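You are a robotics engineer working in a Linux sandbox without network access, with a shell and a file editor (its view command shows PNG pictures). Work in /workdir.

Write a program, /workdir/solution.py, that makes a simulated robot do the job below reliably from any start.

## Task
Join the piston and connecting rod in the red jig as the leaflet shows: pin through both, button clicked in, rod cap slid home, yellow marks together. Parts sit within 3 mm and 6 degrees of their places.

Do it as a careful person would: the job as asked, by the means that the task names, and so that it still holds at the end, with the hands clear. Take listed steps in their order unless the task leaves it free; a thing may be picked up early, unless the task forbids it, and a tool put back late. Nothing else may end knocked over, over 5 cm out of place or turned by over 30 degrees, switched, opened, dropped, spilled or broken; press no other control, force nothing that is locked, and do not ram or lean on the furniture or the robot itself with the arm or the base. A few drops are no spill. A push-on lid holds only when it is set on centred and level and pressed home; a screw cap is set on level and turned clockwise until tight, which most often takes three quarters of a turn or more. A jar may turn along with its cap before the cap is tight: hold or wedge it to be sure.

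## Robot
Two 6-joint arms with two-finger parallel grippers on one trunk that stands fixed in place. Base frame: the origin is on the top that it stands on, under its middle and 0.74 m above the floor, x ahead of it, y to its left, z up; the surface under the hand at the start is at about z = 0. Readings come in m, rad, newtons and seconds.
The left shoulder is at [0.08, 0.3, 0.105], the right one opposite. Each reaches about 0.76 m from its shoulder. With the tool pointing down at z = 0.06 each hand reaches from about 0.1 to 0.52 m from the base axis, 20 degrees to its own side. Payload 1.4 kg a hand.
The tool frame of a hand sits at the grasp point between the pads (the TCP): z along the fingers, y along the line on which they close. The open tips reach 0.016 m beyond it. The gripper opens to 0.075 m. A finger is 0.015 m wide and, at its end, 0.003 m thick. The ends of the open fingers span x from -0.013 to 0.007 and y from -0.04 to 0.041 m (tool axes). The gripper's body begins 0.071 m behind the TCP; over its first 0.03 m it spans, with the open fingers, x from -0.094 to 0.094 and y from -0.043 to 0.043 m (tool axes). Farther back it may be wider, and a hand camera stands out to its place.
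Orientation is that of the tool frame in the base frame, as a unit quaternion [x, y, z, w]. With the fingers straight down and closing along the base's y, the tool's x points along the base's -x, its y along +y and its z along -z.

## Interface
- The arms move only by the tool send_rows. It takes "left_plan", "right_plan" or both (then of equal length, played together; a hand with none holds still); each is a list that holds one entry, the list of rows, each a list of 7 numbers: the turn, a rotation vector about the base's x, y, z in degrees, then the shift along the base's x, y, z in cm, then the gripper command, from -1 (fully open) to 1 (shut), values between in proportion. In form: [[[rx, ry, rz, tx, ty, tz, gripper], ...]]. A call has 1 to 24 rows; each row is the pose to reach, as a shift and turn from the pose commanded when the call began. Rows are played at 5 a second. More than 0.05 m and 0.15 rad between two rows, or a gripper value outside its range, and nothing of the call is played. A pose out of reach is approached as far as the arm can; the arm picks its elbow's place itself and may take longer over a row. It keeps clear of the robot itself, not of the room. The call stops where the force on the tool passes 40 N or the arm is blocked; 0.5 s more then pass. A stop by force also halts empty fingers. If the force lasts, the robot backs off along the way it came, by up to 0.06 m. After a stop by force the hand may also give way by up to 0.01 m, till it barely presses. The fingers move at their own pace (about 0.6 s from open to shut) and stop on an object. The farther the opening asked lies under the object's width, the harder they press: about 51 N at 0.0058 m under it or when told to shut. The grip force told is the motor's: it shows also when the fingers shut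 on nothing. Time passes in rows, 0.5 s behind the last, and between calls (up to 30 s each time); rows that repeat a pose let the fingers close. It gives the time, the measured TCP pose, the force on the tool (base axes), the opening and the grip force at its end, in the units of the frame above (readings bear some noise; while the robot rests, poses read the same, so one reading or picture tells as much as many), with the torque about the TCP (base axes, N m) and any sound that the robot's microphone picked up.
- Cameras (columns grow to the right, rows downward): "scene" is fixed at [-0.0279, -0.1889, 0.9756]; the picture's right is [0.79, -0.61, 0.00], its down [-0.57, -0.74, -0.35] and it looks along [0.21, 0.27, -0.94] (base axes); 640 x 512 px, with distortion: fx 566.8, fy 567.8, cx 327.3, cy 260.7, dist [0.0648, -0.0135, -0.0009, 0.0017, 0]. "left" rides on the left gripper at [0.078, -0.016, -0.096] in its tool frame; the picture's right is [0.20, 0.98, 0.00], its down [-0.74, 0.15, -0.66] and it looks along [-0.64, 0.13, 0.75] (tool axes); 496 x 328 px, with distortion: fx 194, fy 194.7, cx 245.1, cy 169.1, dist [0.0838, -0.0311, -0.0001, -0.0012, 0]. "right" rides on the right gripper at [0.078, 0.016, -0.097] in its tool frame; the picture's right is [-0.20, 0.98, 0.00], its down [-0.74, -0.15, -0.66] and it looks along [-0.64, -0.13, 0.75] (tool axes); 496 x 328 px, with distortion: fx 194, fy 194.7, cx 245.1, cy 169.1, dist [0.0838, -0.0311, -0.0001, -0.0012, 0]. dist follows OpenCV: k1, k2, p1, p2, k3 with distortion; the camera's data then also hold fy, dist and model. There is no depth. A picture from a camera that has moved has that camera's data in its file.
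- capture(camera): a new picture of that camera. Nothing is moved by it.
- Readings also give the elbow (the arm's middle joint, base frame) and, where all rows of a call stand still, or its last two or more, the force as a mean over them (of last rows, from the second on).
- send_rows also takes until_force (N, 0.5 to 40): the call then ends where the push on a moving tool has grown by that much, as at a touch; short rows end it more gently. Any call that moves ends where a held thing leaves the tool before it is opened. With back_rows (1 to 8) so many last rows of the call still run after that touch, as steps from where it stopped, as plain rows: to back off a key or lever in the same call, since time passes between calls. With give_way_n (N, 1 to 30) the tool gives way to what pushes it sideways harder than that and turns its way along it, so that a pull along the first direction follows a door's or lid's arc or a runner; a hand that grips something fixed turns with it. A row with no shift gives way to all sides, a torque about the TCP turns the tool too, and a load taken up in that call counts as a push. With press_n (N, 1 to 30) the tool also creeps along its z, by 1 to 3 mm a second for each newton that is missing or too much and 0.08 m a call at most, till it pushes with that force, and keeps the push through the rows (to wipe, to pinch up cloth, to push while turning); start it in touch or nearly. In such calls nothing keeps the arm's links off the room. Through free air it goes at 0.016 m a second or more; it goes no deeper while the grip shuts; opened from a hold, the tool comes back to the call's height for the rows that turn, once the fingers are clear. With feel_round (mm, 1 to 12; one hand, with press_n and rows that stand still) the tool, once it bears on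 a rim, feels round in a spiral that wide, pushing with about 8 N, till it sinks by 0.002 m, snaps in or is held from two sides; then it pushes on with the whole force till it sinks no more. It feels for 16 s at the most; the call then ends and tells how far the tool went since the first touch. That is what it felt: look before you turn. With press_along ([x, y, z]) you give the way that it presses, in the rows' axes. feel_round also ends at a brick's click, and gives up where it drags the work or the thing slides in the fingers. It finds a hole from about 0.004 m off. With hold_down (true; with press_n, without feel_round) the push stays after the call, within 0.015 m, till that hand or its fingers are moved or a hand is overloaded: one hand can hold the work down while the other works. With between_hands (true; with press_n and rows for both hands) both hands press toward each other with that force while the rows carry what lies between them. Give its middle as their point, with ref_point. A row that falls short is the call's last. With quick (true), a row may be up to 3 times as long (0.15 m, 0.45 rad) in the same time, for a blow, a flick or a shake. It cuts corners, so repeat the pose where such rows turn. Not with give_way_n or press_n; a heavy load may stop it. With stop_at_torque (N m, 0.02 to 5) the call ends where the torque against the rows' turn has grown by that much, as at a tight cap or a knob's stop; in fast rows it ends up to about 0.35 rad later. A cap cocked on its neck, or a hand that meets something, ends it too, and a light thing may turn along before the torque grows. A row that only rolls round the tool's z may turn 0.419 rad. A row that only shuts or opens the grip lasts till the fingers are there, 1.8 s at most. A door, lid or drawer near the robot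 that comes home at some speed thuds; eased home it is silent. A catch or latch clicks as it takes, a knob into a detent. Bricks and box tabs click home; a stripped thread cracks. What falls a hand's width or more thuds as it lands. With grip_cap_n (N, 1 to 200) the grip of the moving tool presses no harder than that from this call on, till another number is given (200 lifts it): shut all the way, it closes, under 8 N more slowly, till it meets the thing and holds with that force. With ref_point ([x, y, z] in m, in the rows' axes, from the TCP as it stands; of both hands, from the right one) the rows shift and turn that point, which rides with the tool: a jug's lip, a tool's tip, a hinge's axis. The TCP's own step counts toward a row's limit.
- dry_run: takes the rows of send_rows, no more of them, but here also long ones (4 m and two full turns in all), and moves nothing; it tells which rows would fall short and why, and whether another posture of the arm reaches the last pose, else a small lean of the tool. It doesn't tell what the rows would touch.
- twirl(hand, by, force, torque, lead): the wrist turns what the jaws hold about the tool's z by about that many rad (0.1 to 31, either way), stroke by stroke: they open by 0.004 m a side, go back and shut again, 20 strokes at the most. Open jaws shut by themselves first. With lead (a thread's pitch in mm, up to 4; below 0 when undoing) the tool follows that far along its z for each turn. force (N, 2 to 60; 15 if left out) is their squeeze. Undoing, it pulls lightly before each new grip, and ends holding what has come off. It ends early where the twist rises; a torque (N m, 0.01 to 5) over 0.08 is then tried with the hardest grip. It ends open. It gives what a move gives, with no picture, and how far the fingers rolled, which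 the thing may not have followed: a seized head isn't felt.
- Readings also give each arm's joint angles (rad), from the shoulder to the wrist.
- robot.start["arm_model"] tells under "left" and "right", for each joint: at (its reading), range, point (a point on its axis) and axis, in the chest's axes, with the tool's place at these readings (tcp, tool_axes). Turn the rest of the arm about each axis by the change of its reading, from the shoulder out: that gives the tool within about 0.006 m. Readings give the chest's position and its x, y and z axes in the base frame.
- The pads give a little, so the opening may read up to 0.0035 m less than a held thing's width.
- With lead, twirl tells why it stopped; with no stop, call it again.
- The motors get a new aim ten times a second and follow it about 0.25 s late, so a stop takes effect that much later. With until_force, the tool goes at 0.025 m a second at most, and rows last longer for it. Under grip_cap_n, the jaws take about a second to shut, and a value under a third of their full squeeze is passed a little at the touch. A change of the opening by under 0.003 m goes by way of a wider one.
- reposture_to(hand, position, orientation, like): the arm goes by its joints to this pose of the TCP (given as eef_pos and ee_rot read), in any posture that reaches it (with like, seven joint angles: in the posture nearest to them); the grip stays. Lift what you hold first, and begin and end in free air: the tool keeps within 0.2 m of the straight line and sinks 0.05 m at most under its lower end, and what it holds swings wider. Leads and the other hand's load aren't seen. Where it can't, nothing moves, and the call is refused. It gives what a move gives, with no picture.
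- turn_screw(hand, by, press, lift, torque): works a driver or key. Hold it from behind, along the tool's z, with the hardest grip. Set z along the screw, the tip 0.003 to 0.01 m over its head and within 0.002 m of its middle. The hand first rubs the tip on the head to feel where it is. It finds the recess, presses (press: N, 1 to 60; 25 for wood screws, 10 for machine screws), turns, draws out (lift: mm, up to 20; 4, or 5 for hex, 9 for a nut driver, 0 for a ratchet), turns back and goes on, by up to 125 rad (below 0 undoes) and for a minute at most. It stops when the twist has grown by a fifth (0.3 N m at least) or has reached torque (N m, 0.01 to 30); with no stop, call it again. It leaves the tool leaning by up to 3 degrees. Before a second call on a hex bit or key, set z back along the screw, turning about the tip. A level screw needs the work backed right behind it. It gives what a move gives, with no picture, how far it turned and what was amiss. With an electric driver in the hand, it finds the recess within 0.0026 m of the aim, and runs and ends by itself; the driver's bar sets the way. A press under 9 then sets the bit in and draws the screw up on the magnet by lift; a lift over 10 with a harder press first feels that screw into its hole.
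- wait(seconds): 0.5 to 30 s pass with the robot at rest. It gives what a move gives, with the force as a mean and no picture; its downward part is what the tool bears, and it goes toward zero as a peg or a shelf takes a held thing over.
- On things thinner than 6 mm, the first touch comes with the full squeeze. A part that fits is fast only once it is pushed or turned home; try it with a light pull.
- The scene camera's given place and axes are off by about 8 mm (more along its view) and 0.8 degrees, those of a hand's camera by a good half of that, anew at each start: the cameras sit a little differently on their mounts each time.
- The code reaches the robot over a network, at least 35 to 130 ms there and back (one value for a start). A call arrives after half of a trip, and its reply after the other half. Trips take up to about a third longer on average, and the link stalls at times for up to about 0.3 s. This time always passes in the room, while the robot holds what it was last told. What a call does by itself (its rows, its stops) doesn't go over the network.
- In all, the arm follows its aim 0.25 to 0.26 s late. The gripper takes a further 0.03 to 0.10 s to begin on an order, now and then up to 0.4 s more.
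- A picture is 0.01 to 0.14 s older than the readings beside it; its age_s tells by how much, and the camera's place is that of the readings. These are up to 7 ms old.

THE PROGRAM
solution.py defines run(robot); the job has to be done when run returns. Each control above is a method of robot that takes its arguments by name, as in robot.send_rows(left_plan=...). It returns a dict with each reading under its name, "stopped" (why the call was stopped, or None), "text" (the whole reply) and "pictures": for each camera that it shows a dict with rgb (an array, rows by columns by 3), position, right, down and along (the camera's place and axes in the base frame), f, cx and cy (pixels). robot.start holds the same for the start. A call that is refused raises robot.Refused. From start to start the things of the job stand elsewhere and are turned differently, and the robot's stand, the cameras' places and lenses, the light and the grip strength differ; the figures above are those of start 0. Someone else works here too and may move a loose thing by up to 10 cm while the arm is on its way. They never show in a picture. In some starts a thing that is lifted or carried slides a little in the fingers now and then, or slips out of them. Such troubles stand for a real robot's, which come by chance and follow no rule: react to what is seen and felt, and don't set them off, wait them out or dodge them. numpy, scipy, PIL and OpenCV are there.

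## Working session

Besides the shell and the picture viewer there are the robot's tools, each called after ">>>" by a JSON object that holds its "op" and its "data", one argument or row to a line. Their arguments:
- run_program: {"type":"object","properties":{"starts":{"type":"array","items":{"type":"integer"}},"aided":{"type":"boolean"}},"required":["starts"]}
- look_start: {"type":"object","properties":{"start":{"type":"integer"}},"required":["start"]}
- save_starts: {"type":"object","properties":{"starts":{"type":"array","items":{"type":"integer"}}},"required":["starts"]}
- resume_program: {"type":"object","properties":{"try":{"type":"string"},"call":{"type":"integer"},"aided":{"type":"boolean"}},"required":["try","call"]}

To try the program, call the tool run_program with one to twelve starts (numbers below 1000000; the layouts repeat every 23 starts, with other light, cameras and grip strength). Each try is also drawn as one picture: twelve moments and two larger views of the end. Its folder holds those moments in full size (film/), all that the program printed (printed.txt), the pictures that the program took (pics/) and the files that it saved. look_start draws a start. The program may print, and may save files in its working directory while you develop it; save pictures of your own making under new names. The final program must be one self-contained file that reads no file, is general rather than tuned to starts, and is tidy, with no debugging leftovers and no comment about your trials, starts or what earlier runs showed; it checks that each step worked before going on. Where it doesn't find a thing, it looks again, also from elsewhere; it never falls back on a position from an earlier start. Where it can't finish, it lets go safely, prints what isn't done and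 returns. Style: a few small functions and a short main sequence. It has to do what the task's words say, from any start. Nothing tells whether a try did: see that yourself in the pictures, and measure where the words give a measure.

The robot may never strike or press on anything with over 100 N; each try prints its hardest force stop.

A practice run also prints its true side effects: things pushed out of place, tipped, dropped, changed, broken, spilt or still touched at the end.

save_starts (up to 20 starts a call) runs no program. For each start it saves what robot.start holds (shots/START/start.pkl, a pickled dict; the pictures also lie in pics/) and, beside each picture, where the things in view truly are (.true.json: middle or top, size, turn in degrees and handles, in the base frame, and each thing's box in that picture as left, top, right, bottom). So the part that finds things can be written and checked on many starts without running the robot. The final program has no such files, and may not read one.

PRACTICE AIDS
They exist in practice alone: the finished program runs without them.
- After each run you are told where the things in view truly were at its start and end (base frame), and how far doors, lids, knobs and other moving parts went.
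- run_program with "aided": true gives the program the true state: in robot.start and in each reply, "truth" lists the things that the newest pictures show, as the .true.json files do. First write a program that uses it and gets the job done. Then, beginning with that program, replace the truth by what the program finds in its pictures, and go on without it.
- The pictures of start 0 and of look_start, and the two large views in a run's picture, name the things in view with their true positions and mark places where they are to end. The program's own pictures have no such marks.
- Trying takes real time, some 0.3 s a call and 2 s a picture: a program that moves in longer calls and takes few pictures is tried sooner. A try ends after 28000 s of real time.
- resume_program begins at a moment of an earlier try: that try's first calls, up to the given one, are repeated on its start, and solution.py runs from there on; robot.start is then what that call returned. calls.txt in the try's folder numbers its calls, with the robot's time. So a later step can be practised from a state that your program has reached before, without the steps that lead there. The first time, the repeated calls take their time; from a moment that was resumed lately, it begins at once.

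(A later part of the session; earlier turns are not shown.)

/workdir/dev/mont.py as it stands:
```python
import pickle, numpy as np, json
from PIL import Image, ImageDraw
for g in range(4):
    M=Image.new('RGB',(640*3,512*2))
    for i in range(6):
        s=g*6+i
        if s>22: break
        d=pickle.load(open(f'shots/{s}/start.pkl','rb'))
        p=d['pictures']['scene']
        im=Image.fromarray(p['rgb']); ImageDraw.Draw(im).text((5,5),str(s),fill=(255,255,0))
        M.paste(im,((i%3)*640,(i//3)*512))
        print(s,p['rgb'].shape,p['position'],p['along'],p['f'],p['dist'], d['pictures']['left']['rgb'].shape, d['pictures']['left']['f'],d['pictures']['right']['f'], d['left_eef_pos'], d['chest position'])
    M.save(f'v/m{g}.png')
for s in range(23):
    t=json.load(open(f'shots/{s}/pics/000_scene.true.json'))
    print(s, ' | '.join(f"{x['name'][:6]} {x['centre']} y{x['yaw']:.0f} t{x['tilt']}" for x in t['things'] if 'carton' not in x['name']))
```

View /workdir/v/m0.png

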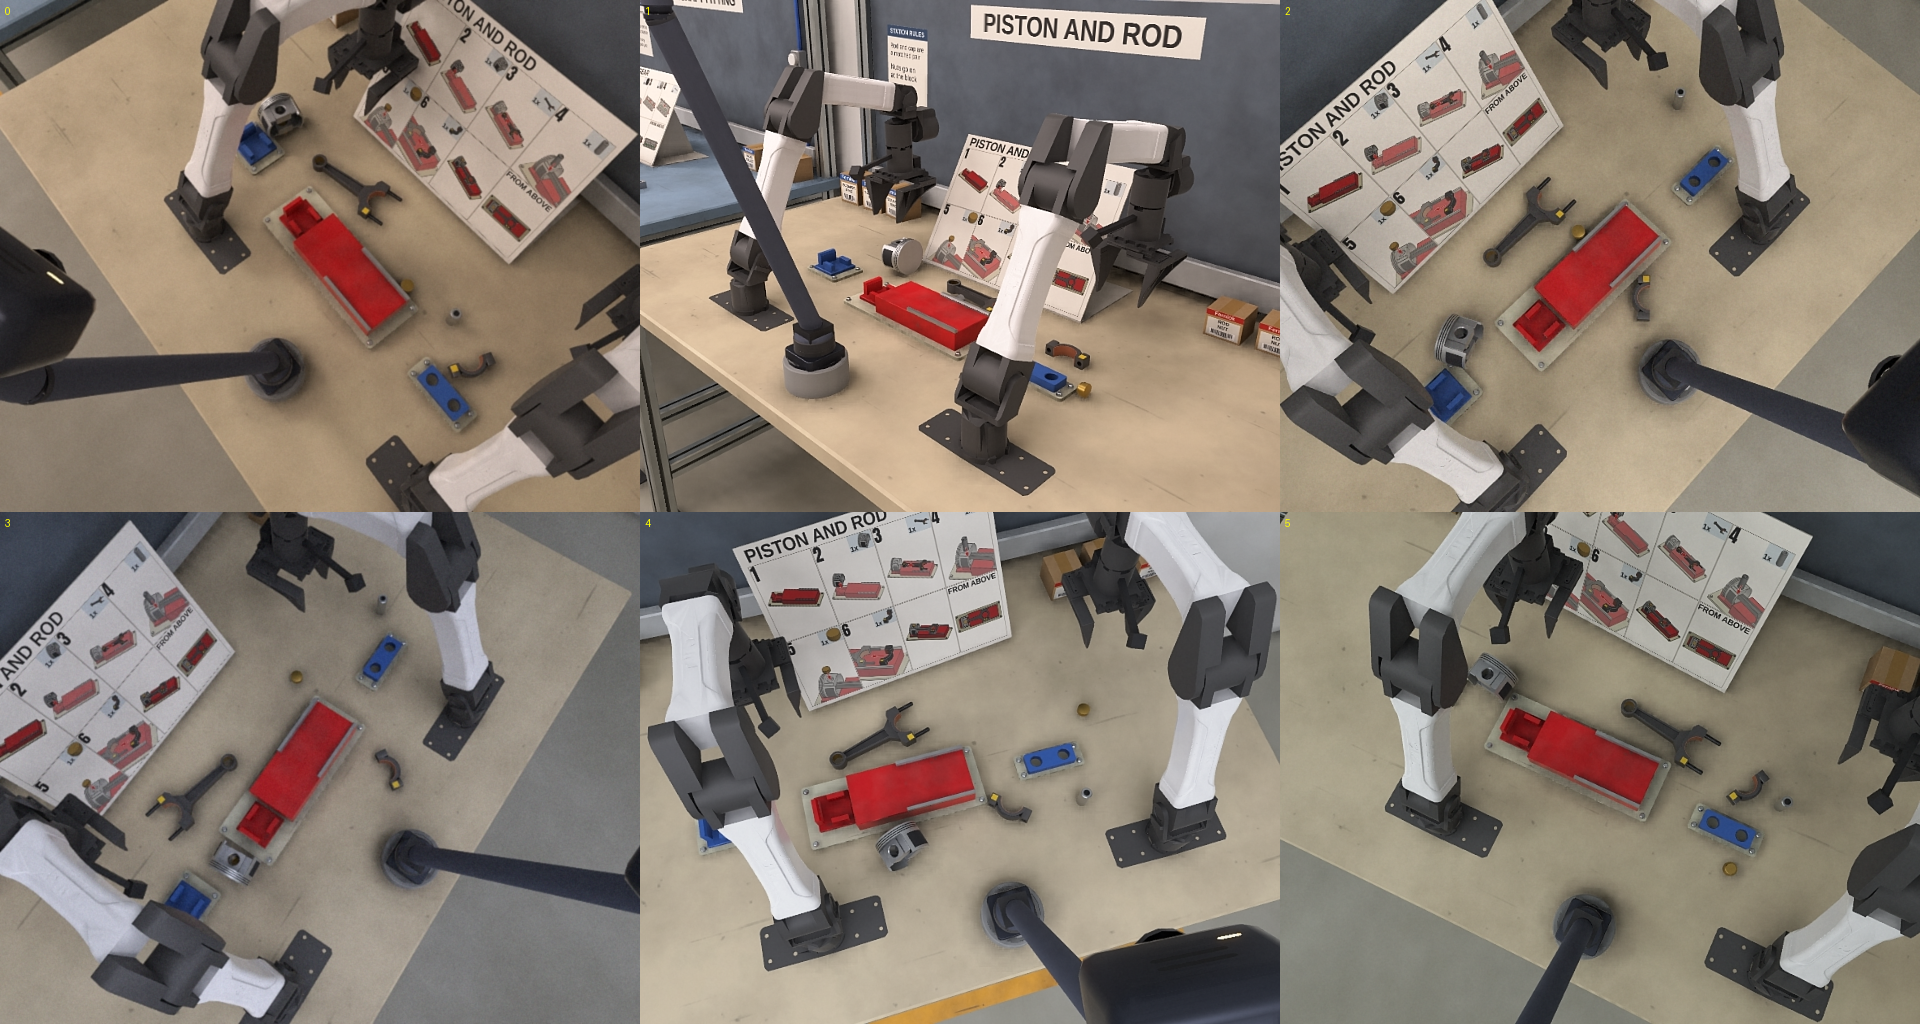

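View /workdir/v/m1.png

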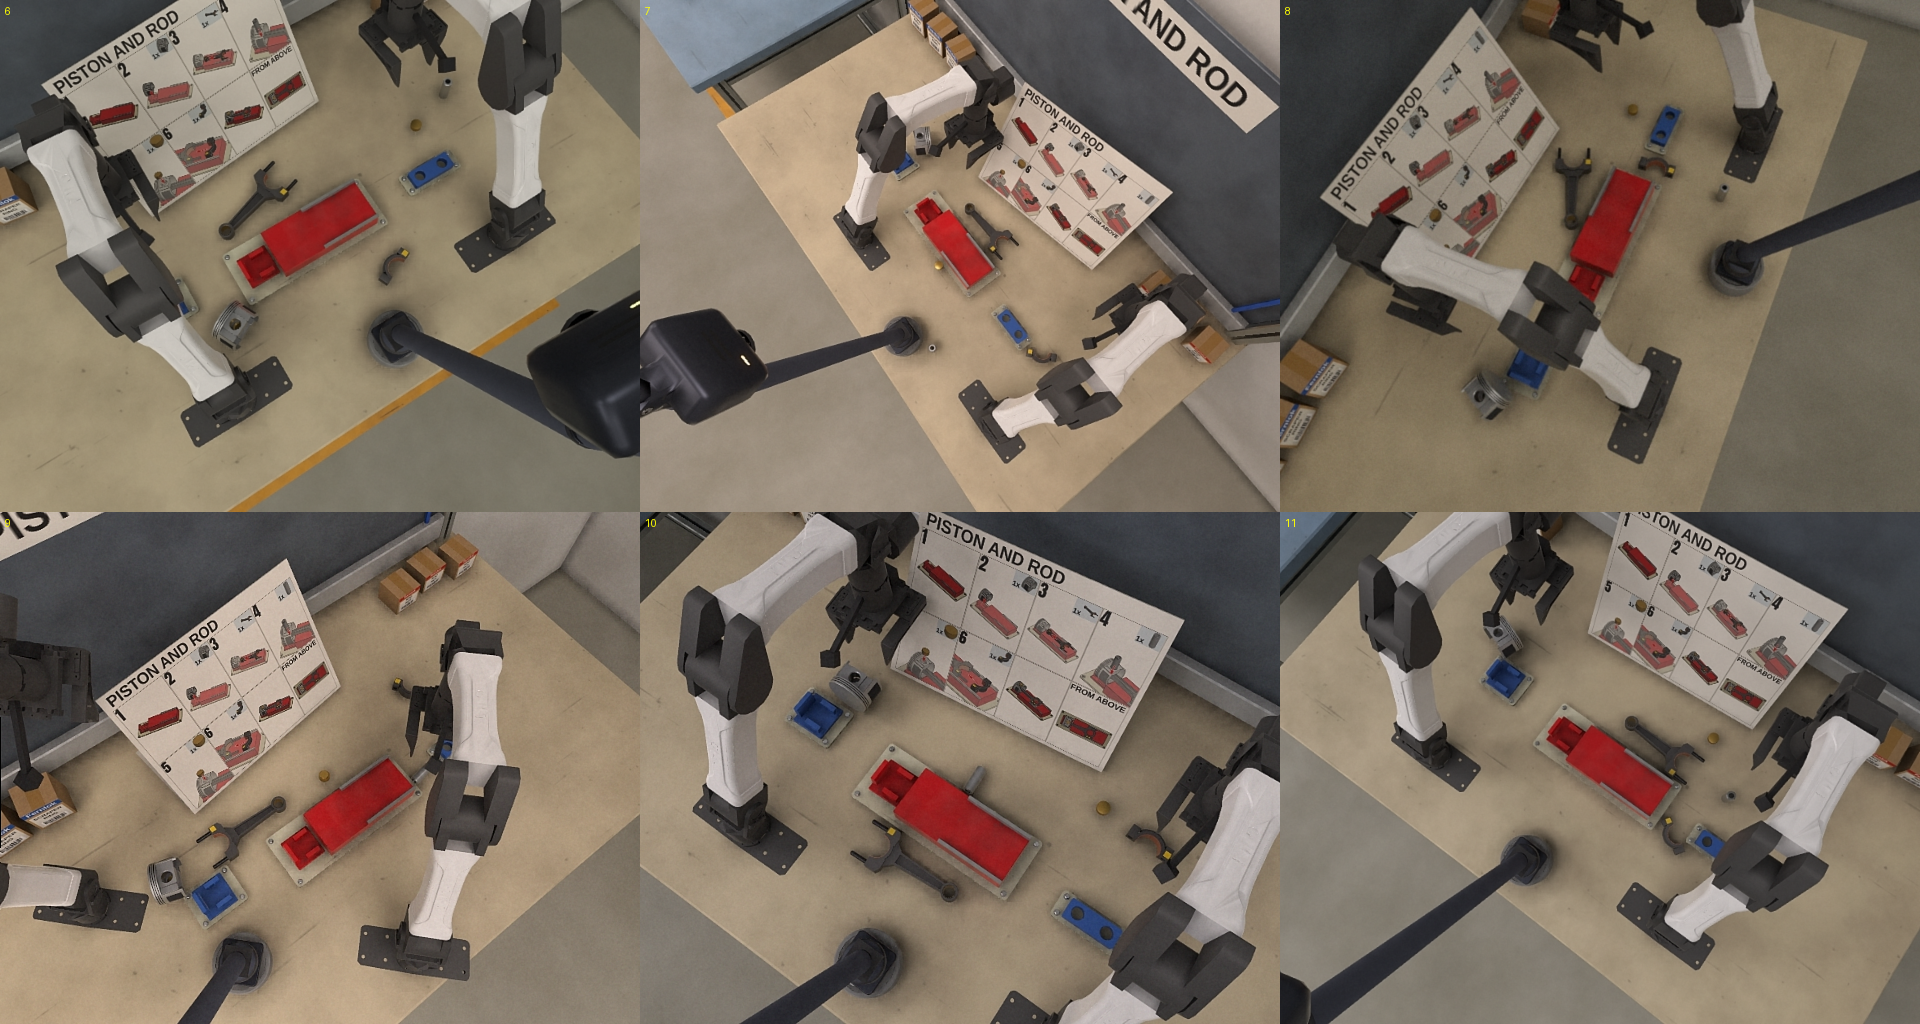

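View /workdir/v/m2.png

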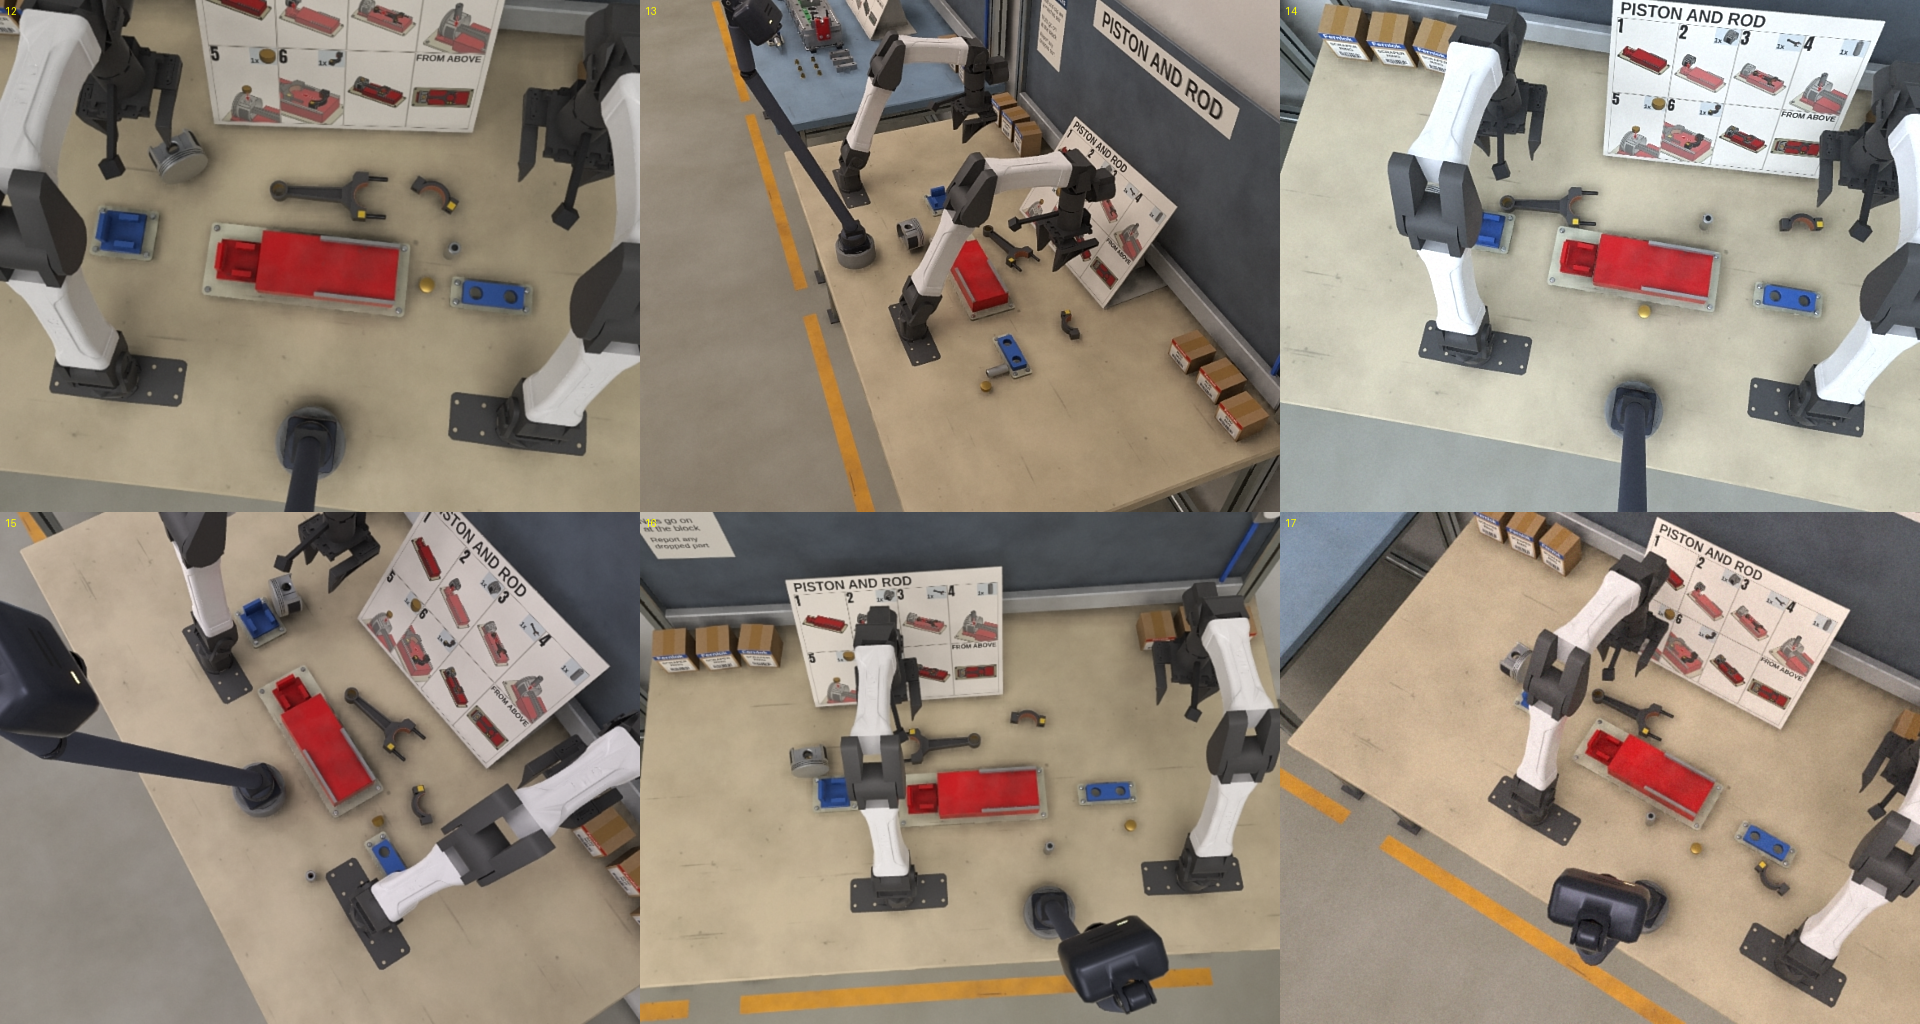

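View /workdir/v/m3.png

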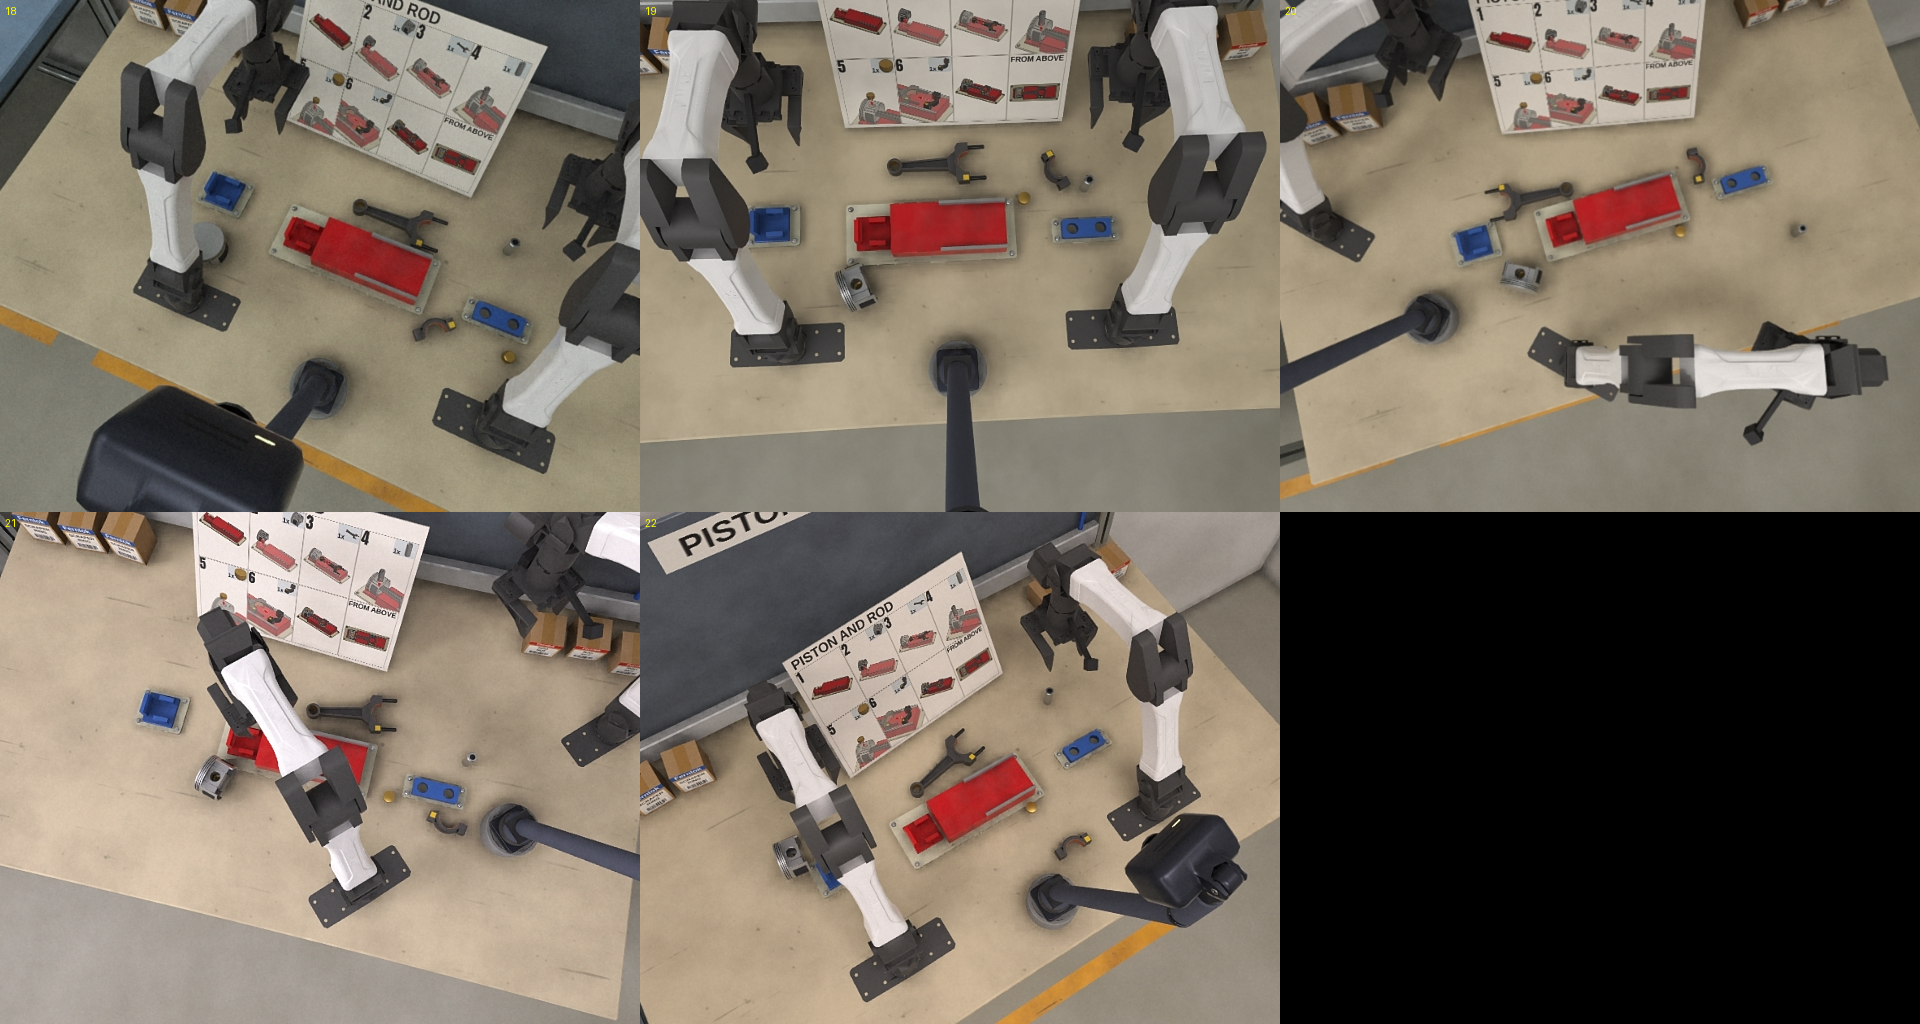

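```bash
cd /workdir; cat > solution.py <<'E'
import numpy as np, os, sys, time, pickle
from scipy.spatial.transform import Rotation as Rot
DOWN = Rot.from_quat([0,1,0,0])
class Arm:
    def __init__(s, robot, name):
        s.r=robot; s.n=name; s.last=robot.start
        s.p=np.array(robot.start[name+'_eef_pos']); s.R=Rot.from_quat(robot.start[name+'_ee_rot']); s.g=-1
    def go(s,p,R,g=None,**kw):
        p=np.array(p,float)
        if g is not None: s.g=g
        d=p-s.p; rv=(R*s.R.inv()).as_rotvec()
        n=int(max(1,np.ceil(np.linalg.norm(d)/0.03),np.ceil(np.linalg.norm(rv)/0.12)))
        k=0
        while k<n:
            m=min(24,n-k)
            rows=[list(np.degrees(rv*(i+1)/n))+list(d*100*(i+1)/n)+[s.g] for i in range(m)]
            s.last=s.r.send_rows(**{s.n+'_plan':[rows]},**kw)
            k+=m
        s.p=p; s.R=R
        print(s.last['text']); print(list(s.last.keys()), list(s.last['pictures'].keys()))
def run(robot):
    print(os.getcwd(), os.listdir('.'), os.path.exists('/workdir/dev/mont.py'), sys.version, os.cpu_count())
    print(dir(robot))
    L=Arm(robot,'left'); R=Arm(robot,'right')
    for y in (0.26,0.16,0.06,-0.04):
        L.go([0.43,y,0.17],DOWN)
        c=robot.capture(camera='left'); print(c['text'])
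        L.go([0.40,y,0.10],DOWN)
        c=robot.capture(camera='left')
        L.go([0.43,y,0.17],DOWN)
E
```

```text
(no output)
```

>>> {"op": "run_program", "data": {
  "starts": [12],
  "aided": true
}}

```text
start 12: the program ran to its end; ended at 15 s after 20 calls; force stops 0; side effects: none; picture: runs/004_start12/film.png
truly, at the start (base frame, m): piston middle [0.402, 0.256, 0.038], turned 36.0 degrees; connecting rod middle [0.378, 0.017, 0.01], turned -88.0 degrees; gudgeon pin middle [0.304, -0.181, 0.024], turned 15.0 degrees; rod cap middle [0.399, -0.152, 0.01], turned -28.0 degrees; pin button middle [0.25, -0.15, 0.008], turned -148.0 degrees; rod nut carton middle [0.613, -0.399, 0.027], turned -88.0 degrees; scraper ring carton middle [0.623, 0.489, 0.04], turned -96.0 degrees; leaflet middle [0.588, 0.014, 0.133], turned -86.0 degrees; rod nut carton middle [0.608, -0.575, 0.027], turned -86.0 degrees; scraper ring carton middle [0.623, 0.582, 0.04], turned -86.0 degrees; scraper ring carton middle [0.62, 0.675, 0.04], turned -87.0 degrees
truly, at the end (base frame, m): piston middle [0.409, 0.218, 0.038], turned 45.0 degrees; connecting rod middle [0.378, 0.017, 0.01], turned -88.0 degrees; gudgeon pin middle [0.304, -0.181, 0.024], turned 15.0 degrees; rod cap middle [0.399, -0.152, 0.01], turned -28.0 degrees; pin button middle [0.25, -0.15, 0.008], turned -148.0 degrees; leaflet middle [0.588, 0.014, 0.133], turned -86.0 degrees; rod nut carton middle [0.613, -0.399, 0.027], turned -88.0 degrees; rod nut carton middle [0.608, -0.575, 0.027], turned -86.0 degrees; scraper ring carton middle [0.623, 0.489, 0.04], turned -96.0 degrees
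ictures'] []
taken
time_s: 13.9
left_eef_pos: [0.3703, 0.1589, 0.0778]
left_ee_rot: [0.0, 1.0, 0.002, -0.012]
left_contact_force: [6.5, -1.8, 8.5]
left_torque: [0.3, 0.03, -0.06]
left_gripper_width: 0.075
left_gripper_force: 0.1
left_joint angles: [0.377, 0.456, 0.0, 1.456, 1.255, 1.564, 0.377]
left_elbow: [0.186, 0.2501, 0.3421]
right_eef_pos: [0.4007, -0.2931, 0.1217]
right_ee_rot: [0.003, 1.0, 0.01, -0.002]
right_contact_force: [-0.4, -0.7, -0.4]
right_torque: [-0.01, -0.02, -0.04]
right_gripper_width: 0.075
right_gripper_force: 0.1
right_joint angles: [0.009, 0.445, 0.0, 1.292, 1.407, 1.55, 0.014]
right_elbow: [0.1939, -0.299, 0.3429]
left joints allow a turn about the tool's z of: [2.443, -1.571]
chest position: [0.0001, 0.0001, 0.1051]
chest axes: [[1.0, 0.0, 0.0001], [0.0, 1.0, 0.0], [-0.0001, 0.0, 1.0]]
['stopped', 'text', 'time_s', 'left_eef_pos', 'left_ee_rot', 'left_contact_force', 'left_torque', 'left_gripper_width', 'left_gripper_force', 'left_joint angles', 'left_elbow', 'right_eef_pos', 'right_ee_rot', 'right_contact_force', 'right_torque', 'right_gripper_width', 'right_gripper_force', 'right_joint angles', 'right_elbow', "left joints allow a turn about the tool's z of", 'chest position', 'chest axes', 'truth', 'pictures'] []
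time_s: 15.2
left_eef_pos: [0.4197, 0.1462, 0.1426]
left_ee_rot: [-0.007, 0.999, -0.019, 0.042]
left_contact_force: [-8.3, 2.8, -3.3]
left_torque: [-0.01, -0.14, 0.09]
left_gripper_width: 0.075
left_gripper_force: 0.0
left_joint angles: [0.361, 0.579, 0.0, 0.991, 1.478, 1.566, 0.375]
left_elbow: [0.214, 0.2421, 0.3261]
right_eef_pos: [0.4007, -0.2931, 0.1217]
right_ee_rot: [0.003, 1.0, 0.01, -0.002]
right_contact_force: [0.6, -0.2, -0.4]
right_torque: [0.0, -0.02, 0.03]
right_gripper_width: 0.075
right_gripper_force: 0.1
right_joint angles: [0.009, 0.445, 0.0, 1.292, 1.407, 1.55, 0.014]
right_elbow: [0.1939, -0.299, 0.3429]
left joints allow a turn about the tool's z of: [0.175, -1.745]
chest position: [0.0001, 0.0001, 0.1051]
chest axes: [[1.0, 0.0, 0.0], [0.0, 1.0, 0.0], [0.0, 0.0, 1.0]]
['stopped', 'text', 'time_s', 'left_eef_pos', 'left_ee_rot', 'left_contact_force', 'left_torque', 'left_gripper_width', 'left_gripper_force', 'left_joint angles', 'left_elbow', 'right_eef_pos', 'right_ee_rot', 'right_contact_force', 'right_torque', 'right_gripper_width', 'right_gripper_force', 'right_joint angles', 'right_elbow', "left joints allow a turn about the tool's z of", 'chest position', 'chest axes', 'truth', 'pictures'] []
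```

```bash
cd /workdir; ls -R runs/004_start12 | head -70; head -c 2500 runs/004_start12/printed.txt; cat runs/004_start12/calls.txt; grep -E "left_eef|left_ee_rot|short|reach" runs/004_start12/printed.txt
```

```text
runs/004_start12:
calls.txt
film
film.png
pics
printed.txt
solution.py

runs/004_start12/film:
00_0s.png
01_0s.png
02_5s.png
03_5s.png
04_5s.png
05_10s.png
06_10s.png
07_15s.png
08_15s.png
09_15s.png
10_15s.png
11_15s.png

runs/004_start12/pics:
000_left.json
000_left.png
000_right.json
000_right.png
000_scene.json
000_scene.png
002_left.json
002_left.png
004_left.json
004_left.png
008_left.json
008_left.png
010_left.json
010_left.png
013_left.json
013_left.png
016_left.json
016_left.png
019_left.json
019_left.png
021_left.json
021_left.png
/workdir/runs/004_start12 ['.link', 'solution.py', 'printed.txt', 'pics'] True 3.13.15 (main, Aug  5 2026, 12:25:43) [GCC 15.3.0] 2
['Refused', '__class__', '__delattr__', '__dict__', '__dir__', '__doc__', '__eq__', '__firstlineno__', '__format__', '__ge__', '__getattr__', '__getattribute__', '__getstate__', '__gt__', '__hash__', '__init__', '__init_subclass__', '__le__', '__lt__', '__module__', '__ne__', '__new__', '__reduce__', '__reduce_ex__', '__repr__', '__setattr__', '__sizeof__', '__static_attributes__', '__str__', '__subclasshook__', '__weakref__', '_answer', '_n', 'start']
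time_s: 1.0
left_eef_pos: [0.4188, 0.2759, 0.1484]
left_ee_rot: [0.003, 1.0, -0.011, 0.021]
left_contact_force: [-10.4, 1.3, -4.3]
left_torque: [-0.02, -0.1, -0.09]
left_gripper_width: 0.075
left_gripper_force: 0.1
left_joint angles: [0.052, 0.499, 0.0, 1.098, 1.501, 1.552, 0.047]
left_elbow: [0.2061, 0.292, 0.337]
left hand out of reach, approached as far as the arm can: row 2 (row 2: joint 4 at its end (1 is at the shoulder); short by 0.009 m and 0.0 rad)
right_eef_pos: [0.4007, -0.2931, 0.1217]
right_ee_rot: [0.003, 1.0, 0.01, -0.002]
right_contact_force: [-0.2, 0.0, -0.7]
right_torque: [0.02, 0.02, 0.03]
right_gripper_width: 0.075
right_gripper_force: 0.0
right_joint angles: [0.009, 0.445, 0.0, 1.292, 1.407, 1.55, 0.014]
right_elbow: [0.1939, -0.299, 0.3429]
left joints allow a turn about the tool's z of: [2.094, -2.094]
chest position: [0.0001, 0.0001, 0.1051]
chest axes: [[1.0, 0.0, 0.0], [0.0, 1.0, 0.0], [0.0, 0.0, 1.0]]
['stopped', 'text', 'time_s', 'left_eef_pos', 'left_ee_rot', 'left_contact_force', 'left_torque', 'left_gripper_width', 'left_gripper_force', 'left_joint angles', 'left_elbow', 'left hand out of reach, approached as far as the arm can', 'right_eef_pos', 'right_ee_rot', 'right_contact_force', 'right_torque', 'right_gripper_width', 'right_gripper_force', 'right_joint angles', 'right_elbow', "left joints allow a turn about the tool's z of", 'chest position', 'chest axes', 'truth', 'pictures'] []
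taken
time_s: 2.4
left_eef_pos: [0.3727, 0.2714, 0.0897]
left_ee_rot: [0.002, 1.0, -0.017, -0.02]
left_contact_force: [5.8, 1.0, 10.9]
left_torque: [-0.28, 0.06, -0.13]
left_gripper_width: 0.075
left_gripper_force: 0.0
left_joint angles: [0.065, 0.372, 0.0, 1.531, 1.278, 1.536, 0.058]
left_elbow: [0.1761, 0.2929, 0.351]
right_eef_pos: [0.4007, -0.2931, 0.1217]
right_ee_rot: [0.003, 1.0, 0.01, -0.002]
right_contact_force: [-0.6, 0.7, -0.2]
right_torque: [0.0, -0.03, -1 1.0 s send_rows
2 1.1 s capture
3 2.4 s send_rows
4 2.5 s capture
5 3.7 s send_rows
6 5.0 s send_rows
7 5.2 s capture
8 6.4 s send_rows
9 6.5 s capture
10 7.8 s send_rows
11 8.8 s send_rows
12 8.9 s capture
13 10.1 s send_rows
14 10.2 s capture
15 11.5 s send_rows
16 12.5 s send_rows
17 12.6 s capture
18 13.9 s send_rows
19 14.0 s capture
20 15.2 s send_rows
left_eef_pos: [0.4188, 0.2759, 0.1484]
left_ee_rot: [0.003, 1.0, -0.011, 0.021]
left hand out of reach, approached as far as the arm can: row 2 (row 2: joint 4 at its end (1 is at the shoulder); short by 0.009 m and 0.0 rad)
['stopped', 'text', 'time_s', 'left_eef_pos', 'left_ee_rot', 'left_contact_force', 'left_torque', 'left_gripper_width', 'left_gripper_force', 'left_joint angles', 'left_elbow', 'left hand out of reach, approached as far as the arm can', 'right_eef_pos', 'right_ee_rot', 'right_contact_force', 'right_torque', 'right_gripper_width', 'right_gripper_force', 'right_joint angles', 'right_elbow', "left joints allow a turn about the tool's z of", 'chest position', 'chest axes', 'truth', 'pictures'] []
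left_eef_pos: [0.3727, 0.2714, 0.0897]
left_ee_rot: [0.002, 1.0, -0.017, -0.02]
['stopped', 'text', 'time_s', 'left_eef_pos', 'left_ee_rot', 'left_contact_force', 'left_torque', 'left_gripper_width', 'left_gripper_force', 'left_joint angles', 'left_elbow', 'right_eef_pos', 'right_ee_rot', 'right_contact_force', 'right_torque', 'right_gripper_width', 'right_gripper_force', 'right_joint angles', 'right_elbow', "left joints allow a turn about the tool's z of", 'chest position', 'chest axes', 'truth', 'pictures'] []
left_eef_pos: [0.4231, 0.2707, 0.1463]
left_ee_rot: [0.002, 0.999, -0.015, 0.03]
['stopped', 'text', 'time_s', 'left_eef_pos', 'left_ee_rot', 'left_contact_force', 'left_torque', 'left_gripper_width', 'left_gripper_force', 'left_joint angles', 'left_elbow', 'right_eef_pos', 'right_ee_rot', 'right_contact_force', 'right_torque', 'right_gripper_width', 'right_gripper_force', 'right_joint angles', 'right_elbow', "left joints allow a turn about the tool's z of", 'chest position', 'chest axes', 'truth', 'pictures'] []
left_eef_pos: [0.4146, 0.2095, 0.1456]
left_ee_rot: [0.008, 1.0, -0.014, 0.014]
left hand out of reach, approached as far as the arm can: row 3 (row 3: joint 4 at its end (1 is at the shoulder); short by 0.013 m and 0.0 rad)
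['stopped', 'text', 'time_s', 'left_eef_pos', 'left_ee_rot', 'left_contact_force', 'left_torque', 'left_gripper_width', 'left_gripper_force', 'left_joint angles', 'left_elbow', 'left hand out of reach, approached as far as the arm can', 'right_eef_pos', 'right_ee_rot', 'right_contact_force', 'right_torque', 'right_gripper_width', 'right_gripper_force', 'right_joint angles', 'right_elbow', "left joints allow a turn about the tool's z of", 'chest position', 'chest axes', 'truth', 'pictures'] []
left_eef_pos: [0.3726, 0.2175, 0.0706]
left_ee_rot: [0.0, 0.999, 0.002, -0.036]
['stopped', 'text', 'time_s', 'left_eef_pos', 'left_ee_rot', 'left_contact_force', 'left_torque', 'left_gripper_width', 'left_gripper_force', 'left_joint angles', 'left_elbow', 'right_eef_pos', 'right_ee_rot', 'right_contact_force', 'right_torque', 'right_gripper_width', 'right_gripper_force', 'right_joint angles', 'right_elbow', "left joints allow a turn about the tool's z of", 'chest position', 'chest axes', 'truth', 'pictures'] []
left_eef_pos: [0.4215, 0.2085, 0.1457]
left_ee_rot: [-0.001, 0.999, -0.012, 0.03]
['stopped', 'text', 'time_s', 'left_eef_pos', 'left_ee_rot', 'left_contact_force', 'left_torque', 'left_gripper_width', 'left_gripper_force', 'left_joint angles', 'left_elbow', 'right_eef_pos', 'right_ee_rot', 'right_contact_force', 'right_torque', 'right_gripper_width', 'right_gripper_force', 'right_joint angles', 'right_elbow', "left joints allow a turn about the tool's z of", 'chest position', 'chest axes', 'truth', 'pictures'] []
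left_eef_pos: [0.4138, 0.1882, 0.1442]
left_ee_rot: [0.006, 1.0, -0.01, 0.016]
left hand out of reach, approached as far as the arm can: row 2 (row 2: joint 4 at its end (1 is at the shoulder); short by 0.024 m and 0.0 rad)
['stopped', 'text', 'time_s', 'left_eef_pos', 'left_ee_rot', 'left_contact_force', 'left_torque', 'left_gripper_width', 'left_gripper_force', 'left_joint angles', 'left_elbow', 'left hand out of reach, approached as far as the arm can', 'right_eef_pos', 'right_ee_rot', 'right_contact_force', 'right_torque', 'right_gripper_width', 'right_gripper_force', 'right_joint angles', 'right_elbow', "left joints allow a turn about the tool's z of", 'chest position', 'chest axes', 'truth', 'pictures'] []
left_eef_pos: [0.3761, 0.1908, 0.0649]
left_ee_rot: [0.003, 1.0, 0.001, -0.024]
['stopped', 'text', 'time_s', 'left_eef_pos', 'left_ee_rot', 'left_contact_force', 'left_torque', 'left_gripper_width', 'left_gripper_force', 'left_joint angles', 'left_elbow', 'right_eef_pos', 'right_ee_rot', 'right_contact_force', 'right_torque', 'right_gripper_width', 'right_gripper_force', 'right_joint angles', 'right_elbow', "left joints allow a turn about the tool's z of", 'chest position', 'chest axes', 'truth', 'pictures'] []
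left_eef_pos: [0.4186, 0.1809, 0.1445]
left_ee_rot: [0.0, 0.999, -0.016, 0.033]
['stopped', 'text', 'time_s', 'left_eef_pos', 'left_ee_rot', 'left_contact_force', 'left_torque', 'left_gripper_width', 'left_gripper_force', 'left_joint angles', 'left_elbow', 'right_eef_pos', 'right_ee_rot', 'right_contact_force', 'right_torque', 'right_gripper_width', 'right_gripper_force', 'right_joint angles', 'right_elbow', "left joints allow a turn about the tool's z of", 'chest position', 'chest axes', 'truth', 'pictures'] []
left_eef_pos: [0.4104, 0.1548, 0.1427]
left_ee_rot: [0.005, 1.0, -0.013, 0.02]
left hand out of reach, approached as far as the arm can: row 2 (row 2: joint 4 at its end (1 is at the shoulder); short by 0.017 m and 0.0 rad)
['stopped', 'text', 'time_s', 'left_eef_pos', 'left_ee_rot', 'left_contact_force', 'left_torque', 'left_gripper_width', 'left_gripper_force', 'left_joint angles', 'left_elbow', 'left hand out of reach, approached as far as the arm can', 'right_eef_pos', 'right_ee_rot', 'right_contact_force', 'right_torque', 'right_gripper_width', 'right_gripper_force', 'right_joint angles', 'right_elbow', "left joints allow a turn about the tool's z of", 'chest position', 'chest axes', 'truth', 'pictures'] []
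left_eef_pos: [0.3703, 0.1589, 0.0778]
left_ee_rot: [0.0, 1.0, 0.002, -0.012]
['stopped', 'text', 'time_s', 'left_eef_pos', 'left_ee_rot', 'left_contact_force', 'left_torque', 'left_gripper_width', 'left_gripper_force', 'left_joint angles', 'left_elbow', 'right_eef_pos', 'right_ee_rot', 'right_contact_force', 'right_torque', 'right_gripper_width', 'right_gripper_force', 'right_joint angles', 'right_elbow', "left joints allow a turn about the tool's z of", 'chest position', 'chest axes', 'truth', 'pictures'] []
left_eef_pos: [0.4197, 0.1462, 0.1426]
left_ee_rot: [-0.007, 0.999, -0.019, 0.042]
['stopped', 'text', 'time_s', 'left_eef_pos', 'left_ee_rot', 'left_contact_force', 'left_torque', 'left_gripper_width', 'left_gripper_force', 'left_joint angles', 'left_elbow', 'right_eef_pos', 'right_ee_rot', 'right_contact_force', 'right_torque', 'right_gripper_width', 'right_gripper_force', 'right_joint angles', 'right_elbow', "left joints allow a turn about the tool's z of", 'chest position', 'chest axes', 'truth', 'pictures'] []
```

View /workdir/runs/004_start12/film.png

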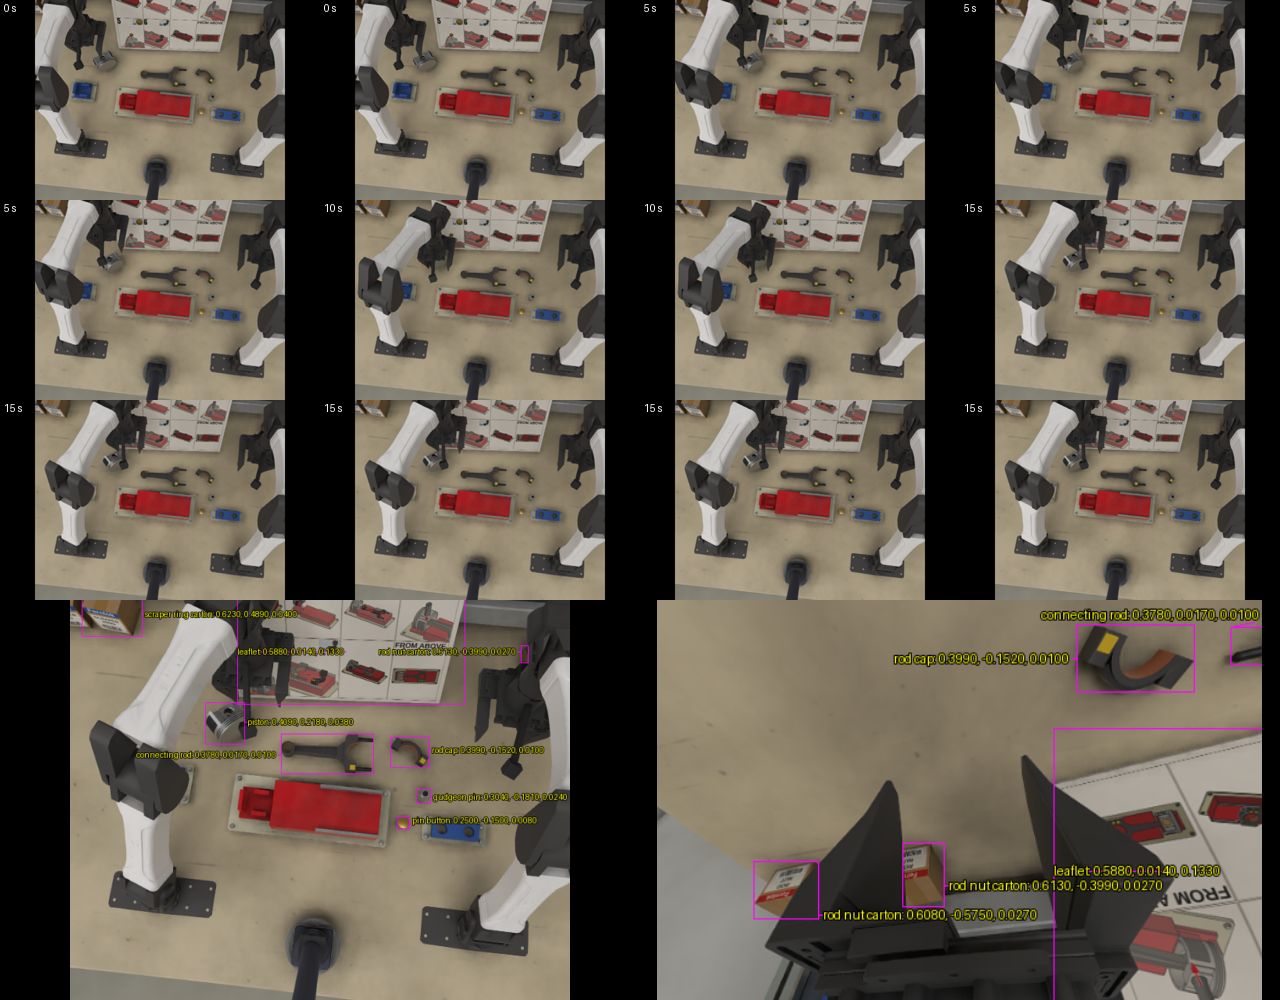

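```bash
cd /workdir; cat > dev/sheet.py <<'E'
import sys
from PIL import Image, ImageDraw
# usage: sheet.py out cols scale rot180 files...
out,cols,sc,rot=sys.argv[1],int(sys.argv[2]),float(sys.argv[3]),int(sys.argv[4]); fs=sys.argv[5:]
ims=[]
for f in fs:
    crop=None
    if ':' in f: f,c=f.split(':'); crop=tuple(map(int,c.split(',')))
    im=Image.open(f).convert('RGB')
    if crop: im=im.crop(crop)
    if rot: im=im.rotate(180)
    im=im.resize((int(im.width*sc),int(im.height*sc)),Image.LANCZOS)
    ImageDraw.Draw(im).text((3,3),f.split('/')[-1],fill=(255,255,0)); ims.append(im)
w=max(i.width for i in ims); h=max(i.height for i in ims)
M=Image.new('RGB',(w*min(cols,len(ims)),h*((len(ims)+cols-1)//cols)))
for k,i in enumerate(ims): M.paste(i,((k%cols)*w,(k//cols)*h))
M.save(out)
E
P=runs/004_start12/pics; python3 dev/sheet.py v/a.png 2 1.8 1 $P/013_left.png $P/019_left.png $P/016_left.png $P/021_left.png;  python3 dev/sheet.py v/b.png 1 4 0 shots/10/pics/000_scene.png:240,0,560,270
```

```text
(no output)
```

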